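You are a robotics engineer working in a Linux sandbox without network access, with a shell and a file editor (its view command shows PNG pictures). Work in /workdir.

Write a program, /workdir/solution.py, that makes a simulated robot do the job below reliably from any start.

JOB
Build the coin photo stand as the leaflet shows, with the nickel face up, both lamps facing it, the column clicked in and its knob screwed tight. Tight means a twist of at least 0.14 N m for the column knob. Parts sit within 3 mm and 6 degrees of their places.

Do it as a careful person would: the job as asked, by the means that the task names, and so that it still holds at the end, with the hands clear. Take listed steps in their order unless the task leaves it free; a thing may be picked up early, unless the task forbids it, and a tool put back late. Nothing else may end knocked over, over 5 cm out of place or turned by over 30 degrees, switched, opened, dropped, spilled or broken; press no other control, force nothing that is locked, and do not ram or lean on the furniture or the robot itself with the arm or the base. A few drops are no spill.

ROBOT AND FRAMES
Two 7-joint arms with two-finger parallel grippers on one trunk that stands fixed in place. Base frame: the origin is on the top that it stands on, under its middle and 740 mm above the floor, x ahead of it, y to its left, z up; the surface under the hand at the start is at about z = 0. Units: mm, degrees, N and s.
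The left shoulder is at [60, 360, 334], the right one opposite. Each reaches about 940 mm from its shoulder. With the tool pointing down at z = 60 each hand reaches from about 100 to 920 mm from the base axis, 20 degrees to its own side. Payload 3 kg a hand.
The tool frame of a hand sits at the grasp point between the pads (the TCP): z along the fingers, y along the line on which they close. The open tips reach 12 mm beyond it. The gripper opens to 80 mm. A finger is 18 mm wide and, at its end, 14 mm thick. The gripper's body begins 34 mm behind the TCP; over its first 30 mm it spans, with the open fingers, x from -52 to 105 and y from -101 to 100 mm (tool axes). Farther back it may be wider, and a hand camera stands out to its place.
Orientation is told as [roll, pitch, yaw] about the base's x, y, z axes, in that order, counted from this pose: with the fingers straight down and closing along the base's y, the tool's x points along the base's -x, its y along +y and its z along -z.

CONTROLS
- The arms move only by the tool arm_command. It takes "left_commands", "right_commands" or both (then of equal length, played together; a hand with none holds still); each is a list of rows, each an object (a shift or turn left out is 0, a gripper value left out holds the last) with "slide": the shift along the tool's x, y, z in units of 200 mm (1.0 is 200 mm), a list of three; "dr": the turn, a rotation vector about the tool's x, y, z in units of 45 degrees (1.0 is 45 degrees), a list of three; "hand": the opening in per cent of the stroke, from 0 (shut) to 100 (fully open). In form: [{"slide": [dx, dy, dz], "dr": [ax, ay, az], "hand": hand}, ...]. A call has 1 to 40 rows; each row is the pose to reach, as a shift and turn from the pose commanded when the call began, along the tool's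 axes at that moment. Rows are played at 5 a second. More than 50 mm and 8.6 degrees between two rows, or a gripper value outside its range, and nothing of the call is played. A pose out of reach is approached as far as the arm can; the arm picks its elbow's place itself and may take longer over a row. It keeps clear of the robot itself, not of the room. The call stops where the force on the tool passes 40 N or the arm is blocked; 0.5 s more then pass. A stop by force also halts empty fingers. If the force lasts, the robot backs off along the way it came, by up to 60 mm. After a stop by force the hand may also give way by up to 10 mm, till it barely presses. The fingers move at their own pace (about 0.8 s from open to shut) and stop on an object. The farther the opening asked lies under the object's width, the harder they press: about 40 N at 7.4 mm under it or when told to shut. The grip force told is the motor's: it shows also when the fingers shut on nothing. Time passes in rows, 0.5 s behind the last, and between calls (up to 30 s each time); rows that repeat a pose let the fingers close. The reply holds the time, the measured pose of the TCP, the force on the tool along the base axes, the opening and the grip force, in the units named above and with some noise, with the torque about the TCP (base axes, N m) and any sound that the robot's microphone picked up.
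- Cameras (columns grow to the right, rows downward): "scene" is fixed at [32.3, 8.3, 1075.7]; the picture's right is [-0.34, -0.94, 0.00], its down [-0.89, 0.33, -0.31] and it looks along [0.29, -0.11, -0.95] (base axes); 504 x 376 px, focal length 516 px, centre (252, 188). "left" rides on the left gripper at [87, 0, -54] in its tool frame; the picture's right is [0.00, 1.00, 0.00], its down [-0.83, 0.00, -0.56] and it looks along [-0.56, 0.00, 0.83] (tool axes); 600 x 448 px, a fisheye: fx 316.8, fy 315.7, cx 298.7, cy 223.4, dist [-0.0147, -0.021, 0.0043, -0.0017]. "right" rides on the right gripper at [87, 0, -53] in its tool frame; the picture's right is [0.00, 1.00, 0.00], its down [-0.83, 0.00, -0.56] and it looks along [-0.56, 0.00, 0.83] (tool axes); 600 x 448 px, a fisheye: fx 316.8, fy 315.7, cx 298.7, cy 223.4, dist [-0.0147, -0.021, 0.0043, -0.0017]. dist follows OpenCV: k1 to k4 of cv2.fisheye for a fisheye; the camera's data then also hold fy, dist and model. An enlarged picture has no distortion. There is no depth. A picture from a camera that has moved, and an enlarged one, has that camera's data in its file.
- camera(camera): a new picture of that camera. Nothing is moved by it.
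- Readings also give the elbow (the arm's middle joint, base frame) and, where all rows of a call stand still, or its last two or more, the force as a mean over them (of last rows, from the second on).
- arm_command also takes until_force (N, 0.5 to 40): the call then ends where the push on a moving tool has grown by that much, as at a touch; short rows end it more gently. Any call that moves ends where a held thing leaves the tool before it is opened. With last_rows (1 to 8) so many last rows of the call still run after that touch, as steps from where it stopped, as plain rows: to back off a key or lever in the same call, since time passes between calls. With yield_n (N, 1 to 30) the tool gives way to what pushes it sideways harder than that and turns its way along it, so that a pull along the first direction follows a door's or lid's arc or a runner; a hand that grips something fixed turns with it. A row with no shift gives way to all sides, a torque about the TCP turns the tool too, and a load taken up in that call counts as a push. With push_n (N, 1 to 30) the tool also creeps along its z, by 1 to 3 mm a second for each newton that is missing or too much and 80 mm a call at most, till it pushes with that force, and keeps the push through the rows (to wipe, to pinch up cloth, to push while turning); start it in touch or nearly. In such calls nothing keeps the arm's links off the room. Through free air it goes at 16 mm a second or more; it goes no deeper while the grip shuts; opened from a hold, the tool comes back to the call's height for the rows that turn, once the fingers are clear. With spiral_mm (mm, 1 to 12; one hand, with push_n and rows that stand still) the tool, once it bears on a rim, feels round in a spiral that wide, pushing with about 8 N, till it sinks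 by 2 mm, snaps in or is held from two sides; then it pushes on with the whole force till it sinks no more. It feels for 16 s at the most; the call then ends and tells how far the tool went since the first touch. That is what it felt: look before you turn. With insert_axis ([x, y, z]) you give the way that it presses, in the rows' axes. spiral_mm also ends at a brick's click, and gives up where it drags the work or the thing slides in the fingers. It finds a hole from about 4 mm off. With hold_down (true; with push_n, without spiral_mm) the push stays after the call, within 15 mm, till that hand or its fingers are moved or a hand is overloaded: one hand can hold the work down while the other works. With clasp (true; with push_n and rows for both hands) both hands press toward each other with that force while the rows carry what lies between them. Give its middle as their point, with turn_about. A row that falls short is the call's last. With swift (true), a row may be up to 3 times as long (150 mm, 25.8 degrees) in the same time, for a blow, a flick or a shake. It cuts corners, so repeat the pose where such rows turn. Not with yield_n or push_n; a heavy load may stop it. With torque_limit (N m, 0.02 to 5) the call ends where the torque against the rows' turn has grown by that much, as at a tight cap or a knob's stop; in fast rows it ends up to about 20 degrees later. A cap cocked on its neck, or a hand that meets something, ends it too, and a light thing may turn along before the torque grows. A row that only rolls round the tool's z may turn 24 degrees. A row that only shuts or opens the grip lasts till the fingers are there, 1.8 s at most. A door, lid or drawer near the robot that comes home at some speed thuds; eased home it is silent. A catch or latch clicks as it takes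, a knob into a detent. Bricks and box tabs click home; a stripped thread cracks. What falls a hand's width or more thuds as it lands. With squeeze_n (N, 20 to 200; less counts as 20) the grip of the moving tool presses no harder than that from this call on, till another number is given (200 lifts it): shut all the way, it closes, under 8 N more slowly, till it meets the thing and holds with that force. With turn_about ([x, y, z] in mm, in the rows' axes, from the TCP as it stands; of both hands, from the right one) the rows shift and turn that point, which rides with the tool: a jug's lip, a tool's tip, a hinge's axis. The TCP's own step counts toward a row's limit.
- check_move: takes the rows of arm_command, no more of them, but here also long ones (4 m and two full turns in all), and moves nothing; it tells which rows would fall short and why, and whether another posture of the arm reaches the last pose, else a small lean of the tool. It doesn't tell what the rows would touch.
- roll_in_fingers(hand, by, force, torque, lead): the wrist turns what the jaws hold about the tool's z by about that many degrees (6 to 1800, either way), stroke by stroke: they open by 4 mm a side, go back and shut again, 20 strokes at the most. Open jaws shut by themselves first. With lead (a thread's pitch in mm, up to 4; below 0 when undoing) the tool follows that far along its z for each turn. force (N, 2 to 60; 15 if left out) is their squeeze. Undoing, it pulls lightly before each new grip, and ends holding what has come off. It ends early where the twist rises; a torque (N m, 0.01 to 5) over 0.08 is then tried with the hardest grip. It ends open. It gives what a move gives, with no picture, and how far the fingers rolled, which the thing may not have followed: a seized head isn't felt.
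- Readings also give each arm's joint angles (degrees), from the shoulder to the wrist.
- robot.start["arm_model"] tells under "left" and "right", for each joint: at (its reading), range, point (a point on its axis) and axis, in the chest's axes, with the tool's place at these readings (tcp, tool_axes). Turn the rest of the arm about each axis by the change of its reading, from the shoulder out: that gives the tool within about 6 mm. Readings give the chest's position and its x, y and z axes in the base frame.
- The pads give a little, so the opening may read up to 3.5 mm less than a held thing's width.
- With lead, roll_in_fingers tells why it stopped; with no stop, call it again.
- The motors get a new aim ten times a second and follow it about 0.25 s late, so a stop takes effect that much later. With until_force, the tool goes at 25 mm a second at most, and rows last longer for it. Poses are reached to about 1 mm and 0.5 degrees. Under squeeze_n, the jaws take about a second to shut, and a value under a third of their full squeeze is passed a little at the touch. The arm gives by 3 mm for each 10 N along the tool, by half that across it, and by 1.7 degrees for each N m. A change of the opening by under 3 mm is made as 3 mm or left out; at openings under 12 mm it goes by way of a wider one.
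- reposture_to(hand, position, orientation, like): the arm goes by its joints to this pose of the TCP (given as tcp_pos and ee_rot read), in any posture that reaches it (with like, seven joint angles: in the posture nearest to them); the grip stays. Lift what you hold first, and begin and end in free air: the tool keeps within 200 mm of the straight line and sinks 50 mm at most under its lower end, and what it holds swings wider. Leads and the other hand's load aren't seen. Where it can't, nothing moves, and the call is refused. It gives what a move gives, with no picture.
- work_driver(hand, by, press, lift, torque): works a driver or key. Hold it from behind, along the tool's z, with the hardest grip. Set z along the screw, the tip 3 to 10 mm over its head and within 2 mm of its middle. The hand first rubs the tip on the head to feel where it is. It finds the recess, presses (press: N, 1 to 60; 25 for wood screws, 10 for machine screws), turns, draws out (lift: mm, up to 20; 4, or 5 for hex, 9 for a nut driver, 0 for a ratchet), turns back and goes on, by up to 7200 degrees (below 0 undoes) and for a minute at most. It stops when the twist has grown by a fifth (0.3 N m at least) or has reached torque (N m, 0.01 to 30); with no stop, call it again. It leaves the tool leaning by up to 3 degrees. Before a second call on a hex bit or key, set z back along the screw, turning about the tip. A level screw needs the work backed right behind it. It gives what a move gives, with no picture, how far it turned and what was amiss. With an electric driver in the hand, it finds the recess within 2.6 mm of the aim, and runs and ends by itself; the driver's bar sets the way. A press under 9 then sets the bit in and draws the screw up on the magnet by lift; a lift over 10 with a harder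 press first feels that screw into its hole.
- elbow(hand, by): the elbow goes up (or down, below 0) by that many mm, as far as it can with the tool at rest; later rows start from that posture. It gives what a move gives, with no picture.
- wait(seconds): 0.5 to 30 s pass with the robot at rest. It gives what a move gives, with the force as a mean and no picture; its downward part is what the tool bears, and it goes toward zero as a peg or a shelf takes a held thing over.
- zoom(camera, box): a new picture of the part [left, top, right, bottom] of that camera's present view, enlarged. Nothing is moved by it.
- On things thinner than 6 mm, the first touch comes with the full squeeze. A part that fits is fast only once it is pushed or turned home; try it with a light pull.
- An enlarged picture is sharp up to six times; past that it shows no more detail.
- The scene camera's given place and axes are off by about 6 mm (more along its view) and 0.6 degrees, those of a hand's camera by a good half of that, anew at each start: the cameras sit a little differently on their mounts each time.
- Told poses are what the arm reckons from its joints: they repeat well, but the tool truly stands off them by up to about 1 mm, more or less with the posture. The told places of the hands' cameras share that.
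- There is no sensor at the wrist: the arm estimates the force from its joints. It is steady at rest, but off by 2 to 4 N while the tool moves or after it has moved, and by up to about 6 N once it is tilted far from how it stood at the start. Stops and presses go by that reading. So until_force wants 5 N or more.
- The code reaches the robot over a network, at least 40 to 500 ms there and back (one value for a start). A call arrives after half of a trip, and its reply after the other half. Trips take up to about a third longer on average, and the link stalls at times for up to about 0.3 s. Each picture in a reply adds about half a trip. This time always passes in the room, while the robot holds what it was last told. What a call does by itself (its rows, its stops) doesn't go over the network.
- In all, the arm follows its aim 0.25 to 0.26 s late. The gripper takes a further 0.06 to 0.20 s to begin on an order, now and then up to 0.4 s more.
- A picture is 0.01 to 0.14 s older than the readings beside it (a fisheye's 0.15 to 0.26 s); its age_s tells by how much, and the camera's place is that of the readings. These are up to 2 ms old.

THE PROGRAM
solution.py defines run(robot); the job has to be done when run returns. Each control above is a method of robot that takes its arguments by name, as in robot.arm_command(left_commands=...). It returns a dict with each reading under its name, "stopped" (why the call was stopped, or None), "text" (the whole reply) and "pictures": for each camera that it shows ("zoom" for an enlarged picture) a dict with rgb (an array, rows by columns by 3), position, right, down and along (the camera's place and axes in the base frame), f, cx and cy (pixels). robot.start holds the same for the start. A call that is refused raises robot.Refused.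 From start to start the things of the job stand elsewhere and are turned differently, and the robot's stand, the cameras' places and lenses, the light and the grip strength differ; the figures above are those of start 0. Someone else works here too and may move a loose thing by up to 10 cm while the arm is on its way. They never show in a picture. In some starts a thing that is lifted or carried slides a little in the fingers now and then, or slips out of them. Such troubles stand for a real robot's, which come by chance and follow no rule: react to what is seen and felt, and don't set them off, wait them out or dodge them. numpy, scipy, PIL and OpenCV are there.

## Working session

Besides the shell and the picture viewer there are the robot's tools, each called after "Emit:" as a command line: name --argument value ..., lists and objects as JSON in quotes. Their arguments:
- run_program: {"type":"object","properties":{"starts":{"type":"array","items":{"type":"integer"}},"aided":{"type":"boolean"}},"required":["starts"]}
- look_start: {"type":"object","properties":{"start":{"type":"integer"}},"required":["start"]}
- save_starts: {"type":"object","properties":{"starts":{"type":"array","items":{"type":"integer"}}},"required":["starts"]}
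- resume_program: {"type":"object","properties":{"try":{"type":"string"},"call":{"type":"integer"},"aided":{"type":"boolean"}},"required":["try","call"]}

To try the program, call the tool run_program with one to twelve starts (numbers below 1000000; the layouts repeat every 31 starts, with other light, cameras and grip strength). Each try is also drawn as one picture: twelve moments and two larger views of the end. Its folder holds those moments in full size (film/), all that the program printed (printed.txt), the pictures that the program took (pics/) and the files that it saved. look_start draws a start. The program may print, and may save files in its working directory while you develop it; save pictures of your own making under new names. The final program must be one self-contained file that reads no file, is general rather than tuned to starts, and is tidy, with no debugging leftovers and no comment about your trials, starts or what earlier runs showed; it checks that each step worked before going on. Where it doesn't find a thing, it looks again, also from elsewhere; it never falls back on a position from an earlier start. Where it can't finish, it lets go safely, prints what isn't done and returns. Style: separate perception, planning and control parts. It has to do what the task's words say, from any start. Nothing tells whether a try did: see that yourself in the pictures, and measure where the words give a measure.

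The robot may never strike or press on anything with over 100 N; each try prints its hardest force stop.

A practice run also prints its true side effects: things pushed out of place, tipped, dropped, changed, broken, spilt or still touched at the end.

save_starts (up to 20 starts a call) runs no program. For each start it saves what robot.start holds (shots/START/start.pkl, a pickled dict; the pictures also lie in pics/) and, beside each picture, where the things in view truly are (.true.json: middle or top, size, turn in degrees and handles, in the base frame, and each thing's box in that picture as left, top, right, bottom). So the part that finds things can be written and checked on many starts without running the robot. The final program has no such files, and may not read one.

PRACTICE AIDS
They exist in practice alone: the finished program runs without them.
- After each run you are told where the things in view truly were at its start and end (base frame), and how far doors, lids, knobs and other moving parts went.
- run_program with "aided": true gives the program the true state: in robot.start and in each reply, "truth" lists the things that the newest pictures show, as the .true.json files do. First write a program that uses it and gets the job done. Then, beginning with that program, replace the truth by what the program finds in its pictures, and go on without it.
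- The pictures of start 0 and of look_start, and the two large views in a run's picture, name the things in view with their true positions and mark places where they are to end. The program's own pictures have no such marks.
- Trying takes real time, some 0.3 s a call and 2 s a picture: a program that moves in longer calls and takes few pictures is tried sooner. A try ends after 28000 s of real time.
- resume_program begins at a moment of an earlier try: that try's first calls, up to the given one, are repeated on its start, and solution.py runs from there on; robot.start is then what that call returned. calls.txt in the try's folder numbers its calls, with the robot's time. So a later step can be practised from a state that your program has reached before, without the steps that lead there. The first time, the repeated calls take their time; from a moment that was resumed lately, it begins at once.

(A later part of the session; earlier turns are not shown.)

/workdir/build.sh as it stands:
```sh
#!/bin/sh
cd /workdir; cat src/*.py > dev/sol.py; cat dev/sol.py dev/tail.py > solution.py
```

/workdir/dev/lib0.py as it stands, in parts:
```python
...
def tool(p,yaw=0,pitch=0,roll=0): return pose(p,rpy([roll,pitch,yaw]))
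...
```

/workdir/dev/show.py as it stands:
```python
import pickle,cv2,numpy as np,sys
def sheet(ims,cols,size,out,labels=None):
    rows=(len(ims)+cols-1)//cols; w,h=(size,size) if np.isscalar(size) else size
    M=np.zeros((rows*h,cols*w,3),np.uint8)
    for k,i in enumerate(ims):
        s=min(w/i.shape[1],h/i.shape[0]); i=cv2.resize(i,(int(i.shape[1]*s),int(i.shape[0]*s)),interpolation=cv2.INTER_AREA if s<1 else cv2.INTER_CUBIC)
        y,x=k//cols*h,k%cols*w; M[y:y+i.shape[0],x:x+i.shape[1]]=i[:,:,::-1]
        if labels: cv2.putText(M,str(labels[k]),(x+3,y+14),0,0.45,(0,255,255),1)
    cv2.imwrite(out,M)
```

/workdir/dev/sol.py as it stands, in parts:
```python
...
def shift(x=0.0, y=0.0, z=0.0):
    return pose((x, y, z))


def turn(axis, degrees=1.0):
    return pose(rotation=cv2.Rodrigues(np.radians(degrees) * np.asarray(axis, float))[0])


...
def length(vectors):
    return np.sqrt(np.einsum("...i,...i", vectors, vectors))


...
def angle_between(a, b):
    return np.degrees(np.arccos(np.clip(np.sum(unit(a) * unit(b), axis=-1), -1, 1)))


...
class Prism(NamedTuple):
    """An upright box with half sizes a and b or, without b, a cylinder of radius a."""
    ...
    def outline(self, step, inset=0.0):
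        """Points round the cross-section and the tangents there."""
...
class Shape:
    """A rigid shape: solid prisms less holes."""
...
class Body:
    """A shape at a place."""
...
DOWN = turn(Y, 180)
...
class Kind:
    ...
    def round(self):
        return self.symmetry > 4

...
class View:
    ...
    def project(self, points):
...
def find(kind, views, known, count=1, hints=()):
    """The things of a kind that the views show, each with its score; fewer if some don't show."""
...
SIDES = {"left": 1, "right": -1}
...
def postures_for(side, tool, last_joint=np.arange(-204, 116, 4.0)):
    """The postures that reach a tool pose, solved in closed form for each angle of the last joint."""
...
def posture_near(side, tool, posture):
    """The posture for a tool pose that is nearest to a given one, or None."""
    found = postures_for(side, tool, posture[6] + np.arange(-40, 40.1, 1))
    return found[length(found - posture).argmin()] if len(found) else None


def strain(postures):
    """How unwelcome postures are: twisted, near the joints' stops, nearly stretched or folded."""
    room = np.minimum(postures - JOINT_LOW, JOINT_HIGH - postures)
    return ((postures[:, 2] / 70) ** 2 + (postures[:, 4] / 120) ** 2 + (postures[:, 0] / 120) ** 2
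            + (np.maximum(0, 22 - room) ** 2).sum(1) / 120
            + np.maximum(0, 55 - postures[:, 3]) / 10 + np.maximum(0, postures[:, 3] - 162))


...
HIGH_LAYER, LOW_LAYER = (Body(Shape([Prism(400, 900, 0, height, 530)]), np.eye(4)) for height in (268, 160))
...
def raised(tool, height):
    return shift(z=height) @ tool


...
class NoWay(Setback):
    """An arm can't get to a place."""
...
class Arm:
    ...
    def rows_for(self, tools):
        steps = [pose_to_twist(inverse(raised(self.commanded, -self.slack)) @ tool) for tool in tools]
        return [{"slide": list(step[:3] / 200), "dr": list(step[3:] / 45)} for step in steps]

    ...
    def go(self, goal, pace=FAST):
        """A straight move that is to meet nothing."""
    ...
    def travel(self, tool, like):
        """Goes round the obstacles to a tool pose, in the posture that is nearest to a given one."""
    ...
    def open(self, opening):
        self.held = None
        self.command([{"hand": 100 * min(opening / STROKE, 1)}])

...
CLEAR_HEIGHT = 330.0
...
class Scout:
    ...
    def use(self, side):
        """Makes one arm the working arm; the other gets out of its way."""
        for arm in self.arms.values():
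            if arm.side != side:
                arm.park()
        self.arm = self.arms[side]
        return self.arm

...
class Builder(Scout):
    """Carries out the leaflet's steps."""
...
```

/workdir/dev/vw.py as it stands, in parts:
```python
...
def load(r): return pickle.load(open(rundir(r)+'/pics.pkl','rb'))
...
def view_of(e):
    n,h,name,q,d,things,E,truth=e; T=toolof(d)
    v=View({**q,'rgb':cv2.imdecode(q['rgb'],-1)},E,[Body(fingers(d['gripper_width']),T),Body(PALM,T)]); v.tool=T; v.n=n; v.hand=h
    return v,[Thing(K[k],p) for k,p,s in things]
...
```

```bash
cd /workdir && python3 dev/final.py && cp dev/final_solution.py solution.py && rm -rf dev/src_bak_035 && cp -r src dev/src_bak_035 && grep -nE "note|_tb|pickle|open\(\"" solution.py | head; md5sum solution.py; tail -22 solution.py; sed -n '330,333p' runs/035_start96/calls.txt | cut -c1-300
```

```text
unused def run
undefined [] 2422 lines
a19cd3b96ed47d7ddf584642f9da23ee  solution.py
                raise Setback(f"the {part.kind.name} doesn't go in")
        tight = part.kind is not KNOB or transfer.seat is None or self.tighten()
        arm.open(transfer.place.opening)
        part.pose = settled(part.at(goal)) if transfer.seat is None else goal
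        if tight and transfer.seat is not None:
            part.seat, self.world.failures = transfer.seat, []
        with suppress(NoWay):
            arm.go(pose(25 * way_out(arm.tool)) @ arm.tool, SLOW)
            arm.go(pose(30 * way_out(arm.tool)) @ arm.commanded)
        if part.seat is not None and part.kind not in FASTENED:
            self.confirm(part, arm.look(detail(part)))


def run(robot):
    builder = Builder(robot)
    try:
        builder.build()
        print("The stand is built.")
    except Exception as error:
        undone = [kind.name for kind in builder.world.undone()] or ["the last check"]
        print(f"Stopped: {error}. Not done: {', '.join(undone)}.")
    builder.leave()
330 411.9 s wait
331 411.9 s camera
332 412.0 s zoom
333 413.3 s arm_command
```

Emit:
run_program --starts '[16,17,18,19,20]'

```text
start 16: the program ran to its end; ended at 1179 s after 718 calls; force stops 0; side effects: none; picture: runs/036_start16/film.png
truly, at the start (base frame, mm): photo stand base middle [308.0, -50.0, 20.0], turned 169.0 degrees; coin stage middle [306.0, 172.0, 18.0], turned 26.0 degrees; nickel capsule middle [254.0, 303.0, 12.0], turned -76.0 degrees; diffuser tube middle [385.0, 140.0, 28.0], turned -90.0 degrees; plug-in lamp middle [311.0, 321.0, 36.0], turned 2.0 degrees; plug-in lamp middle [392.0, 282.0, 44.0], turned 48.0 degrees; height spacer middle [431.0, -374.0, 46.0], turned 7.0 degrees; camera arm middle [390.0, -204.0, 14.0], turned 90.0 degrees; macro camera middle [233.0, -259.0, 49.0], turned 96.0 degrees; square column middle [398.0, -273.0, 80.0], turned -93.0 degrees; column knob middle [240.0, -413.0, 18.0], turned -20.0 degrees; photo stand leaflet middle [585.0, -179.0, 133.0], turned -90.0 degrees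; camera parts board middle [325.0, -335.0, 14.0], turned -93.0 degrees; stage parts board middle [335.0, 195.0, 11.0], turned -90.0 degrees
truly, at the end (base frame, mm): photo stand base middle [311.0, -50.0, 20.0], turned 167.0 degrees; coin stage middle [316.0, -29.0, 28.0], turned -152.0 degrees; nickel capsule middle [316.0, -29.0, 39.0], turned 3.0 degrees; diffuser tube middle [316.0, -28.0, 44.0], turned 154.0 degrees; plug-in lamp middle [251.0, -15.0, 46.0], turned 77.0 degrees; plug-in lamp middle [380.0, -43.0, 46.0], turned -103.0 degrees; height spacer middle [299.0, -104.0, 78.0], turned -102.0 degrees; camera arm middle [308.0, -65.0, 125.0], turned 167.0 degrees; macro camera middle [315.0, -29.0, 130.0], turned 175.0 degrees; column knob middle [299.0, -104.0, 146.0], turned 12.0 degrees
Trying again: the lamp is not where it was.
The stand is built.

start 17: the program ran to its end; ended at 913 s after 564 calls; force stops 0; side effects: none; picture: runs/036_start17/film.png
truly, at the start (base frame, mm): photo stand base middle [343.0, 102.0, 20.0], turned -88.0 degrees; coin stage middle [275.0, 261.0, 18.0], turned -142.0 degrees; nickel capsule middle [275.0, 432.0, 13.0], turned 127.0 degrees; diffuser tube middle [392.0, 314.0, 28.0], turned 127.0 degrees; plug-in lamp middle [274.0, 369.0, 44.0], turned -107.0 degrees; plug-in lamp middle [367.0, 226.0, 24.0], turned 175.0 degrees; height spacer middle [416.0, -233.0, 46.0], turned 17.0 degrees; camera arm middle [225.0, -120.0, 18.0], turned 161.0 degrees; macro camera middle [324.0, -256.0, 49.0], turned 33.0 degrees; square column middle [372.0, -93.0, 80.0], turned -76.0 degrees; column knob middle [219.0, -253.0, 18.0], turned 153.0 degrees; photo stand leaflet middle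 [620.0, 27.0, 133.0], turned -89.0 degrees; stage parts board middle [335.0, 345.0, 11.0], turned -90.0 degrees; camera parts board middle [320.0, -173.0, 14.0], turned -76.0 degrees
truly, at the end (base frame, mm): photo stand base middle [343.0, 102.0, 20.0], turned -88.0 degrees; coin stage middle [321.0, 102.0, 28.0], turned 85.0 degrees; nickel capsule middle [320.0, 102.0, 39.0], turned -6.0 degrees; diffuser tube middle [321.0, 101.0, 44.0], turned 145.0 degrees; plug-in lamp middle [323.0, 35.0, 46.0], turned -178.0 degrees; plug-in lamp middle [319.0, 167.0, 46.0], turned 2.0 degrees; height spacer middle [398.0, 104.0, 78.0], turned 92.0 degrees; camera arm middle [358.0, 102.0, 125.0], turned -88.0 degrees; macro camera middle [321.0, 101.0, 130.0], turned 5.0 degrees; column knob middle [398.0, 104.0, 146.0], turned -87.0 degrees
Trying again: the arm met something.
Trying again: the arm met something.
The stand is built.

start 18: the program ran to its end; ended at 1210 s after 628 calls; force stops 0; side effects: none; picture: runs/036_start18/film.png
truly, at the start (base frame, mm): photo stand base middle [343.0, -37.0, 20.0], turned -168.0 degrees; coin stage middle [231.0, 172.0, 18.0], turned -31.0 degrees; nickel capsule middle [220.0, 307.0, 10.0], turned -69.0 degrees; diffuser tube middle [373.0, 221.0, 28.0], turned 134.0 degrees; plug-in lamp middle [293.0, 286.0, 16.0], turned 115.0 degrees; plug-in lamp middle [437.0, 263.0, 44.0], turned 79.0 degrees; height spacer middle [421.0, -305.0, 46.0], turned 127.0 degrees; camera arm middle [330.0, -240.0, 18.0], turned 0.0 degrees; macro camera middle [348.0, -454.0, 19.0], turned 179.0 degrees; square column middle [405.0, -205.0, 80.0], turned -90.0 degrees; column knob middle [241.0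, -286.0, 18.0], turned -91.0 degrees; camera parts board middle [335.0, -270.0, 14.0], turned -90.0 degrees; photo stand leaflet middle [628.0, -17.0, 133.0], turned -95.0 degrees; stage parts board middle [339.0, 252.0, 11.0], turned -90.0 degrees
truly, at the end (base frame, mm): photo stand base middle [343.0, -37.0, 20.0], turned -168.0 degrees; coin stage middle [339.0, -16.0, 28.0], turned 118.0 degrees; nickel capsule middle [339.0, -16.0, 39.0], turned 12.0 degrees; diffuser tube middle [339.0, -16.0, 44.0], turned 105.0 degrees; plug-in lamp middle [403.0, -2.0, 46.0], turned -78.0 degrees; plug-in lamp middle [273.0, -29.0, 46.0], turned 102.0 degrees; height spacer middle [354.0, -91.0, 78.0], turned -78.0 degrees; camera arm middle [346.0, -52.0, 125.0], turned -168.0 degrees; macro camera middle [339.0, -16.0, 129.0], turned 98.0 degrees; square column middle [354.0, -91.0, 78.0], turned -78.0 degrees; column knob middle [354.0, -91.0, 146.0], turned -4.0 degrees
Trying again: the coin stage is not where it was.
Trying again: the diffuser tube is not where it was.
The stand is built.

start 19: the program ran to its end; ended at 1214 s after 745 calls; force stops 0; side effects: none; picture: runs/036_start19/film.png
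truly, at the start (base frame, mm): photo stand base middle [315.0, -64.0, 20.0], turned 150.0 degrees; coin stage middle [305.0, 158.0, 18.0], turned -112.0 degrees; nickel capsule middle [215.0, 247.0, 10.0], turned 180.0 degrees; diffuser tube middle [394.0, 163.0, 28.0], turned -110.0 degrees; plug-in lamp middle [317.0, 378.0, 18.0], turned 109.0 degrees; plug-in lamp middle [393.0, 354.0, 8.0], turned -156.0 degrees; height spacer middle [443.0, -312.0, 46.0], turned -116.0 degrees; camera arm middle [209.0, -248.0, 17.0], turned -67.0 degrees; macro camera middle [453.0, -425.0, 49.0], turned -31.0 degrees; square column middle [405.0, -255.0, 80.0], turned -90.0 degrees; column knob middle [265.0, -394.0, 18.0], turned -161.0 degrees; photo stand leaflet middle [618.0, -30.0, 133.0], turned -102.0 degrees; camera parts board middle [335.0, -320.0, 14.0], turned -90.0 degrees; stage parts board middle [335.0, 195.0, 11.0], turned -90.0 degrees
truly, at the end (base frame, mm): photo stand base middle [315.0, -64.0, 20.0], turned 150.0 degrees; coin stage middle [325.0, -45.0, 28.0], turned -127.0 degrees; nickel capsule middle [325.0, -45.0, 39.0], turned 25.0 degrees; diffuser tube middle [325.0, -45.0, 44.0], turned 54.0 degrees; plug-in lamp middle [268.0, -13.0, 46.0], turned 60.0 degrees; plug-in lamp middle [383.0, -78.0, 46.0], turned -120.0 degrees; height spacer middle [287.0, -112.0, 78.0], turned -120.0 degrees; camera arm middle [307.0, -77.0, 125.0], turned 150.0 degrees; macro camera middle [325.0, -46.0, 129.0], turned -17.0 degrees; square column middle [287.0, -112.0, 78.0], turned 150.0 degrees; column knob middle [287.0, -112.0, 146.0], turned 49.0 degrees
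Trying again: the nickel capsule is not where it was.
Trying again: the camera arm is not where it was.
Trying again: the knob is not where it was.
The stand is built.

start 20: the program ran to its end; ended at 531 s after 246 calls; force stops 0; side effects: none; picture: runs/036_start20/film.png
truly, at the start (base frame, mm): photo stand base middle [351.0, -52.0, 20.0], turned -88.0 degrees; coin stage middle [315.0, 167.0, 18.0], turned 18.0 degrees; nickel capsule middle [223.0, 267.0, 11.0], turned 35.0 degrees; diffuser tube middle [397.0, 181.0, 28.0], turned -152.0 degrees; plug-in lamp middle [219.0, 224.0, 36.0], turned -70.0 degrees; plug-in lamp middle [449.0, 88.0, 44.0], turned -67.0 degrees; height spacer middle [467.0, -277.0, 21.0], turned 170.0 degrees; camera arm middle [219.0, -241.0, 18.0], turned -39.0 degrees; macro camera middle [346.0, -364.0, 49.0], turned -162.0 degrees; square column middle [398.0, -229.0, 80.0], turned -87.0 degrees; column knob middle [236.0, -333.0, 18.0], turned 3.0 degrees; photo stand leaflet middle [618.0, -146.0, 133.0], turned -95.0 degrees; camera parts board middle [332.0, -298.0, 14.0], turned -87.0 degrees; stage parts board middle [340.0, 181.0, 11.0], turned -89.0 degrees
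truly, at the end (base frame, mm): photo stand base middle [351.0, -52.0, 20.0], turned -88.0 degrees; coin stage middle [330.0, -52.0, 28.0], turned 35.0 degrees; nickel capsule middle [183.0, 350.0, 5.0], turned 32.0 degrees; diffuser tube middle [397.0, 181.0, 28.0], turned -152.0 degrees; plug-in lamp middle [219.0, 224.0, 36.0], turned -70.0 degrees; plug-in lamp middle [450.0, 88.0, 44.0], turned -67.0 degrees; height spacer middle [467.0, -277.0, 21.0], turned 170.0 degrees; camera arm middle [219.0, -241.0, 18.0], turned -39.0 degrees; macro camera middle [346.0, -364.0, 49.0], turned -162.0 degrees; square column middle [398.0, -229.0, 80.0], turned -87.0 degrees; column knob middle [236.0, -333.0, 18.0], turned 3.0 degrees
Trying again: the nickel capsule is not where it was.
Trying again: there is no way to grasp the nickel capsule.
Trying again: there is no way to grasp the nickel capsule.
Trying again: there is no way to grasp the nickel capsule.
Trying again: there is no way to grasp the nickel capsule.
Trying again: there is no way to grasp the nickel capsule.
Trying again: there is no way to grasp the nickel capsule.
Trying again: there is no way to grasp the nickel capsule.
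Trying again: there is no way to grasp the nickel capsule.
Trying again: there is no way to grasp the nickel capsule.
Trying again: there is no way to grasp the nickel capsule.
Trying again: there is no way to grasp the nickel capsule.
Stopped: a step failed too often. Not done: nickel capsule, diffuser tube, lamp, lamp, column, spacer, camera arm, knob, macro camera.
```

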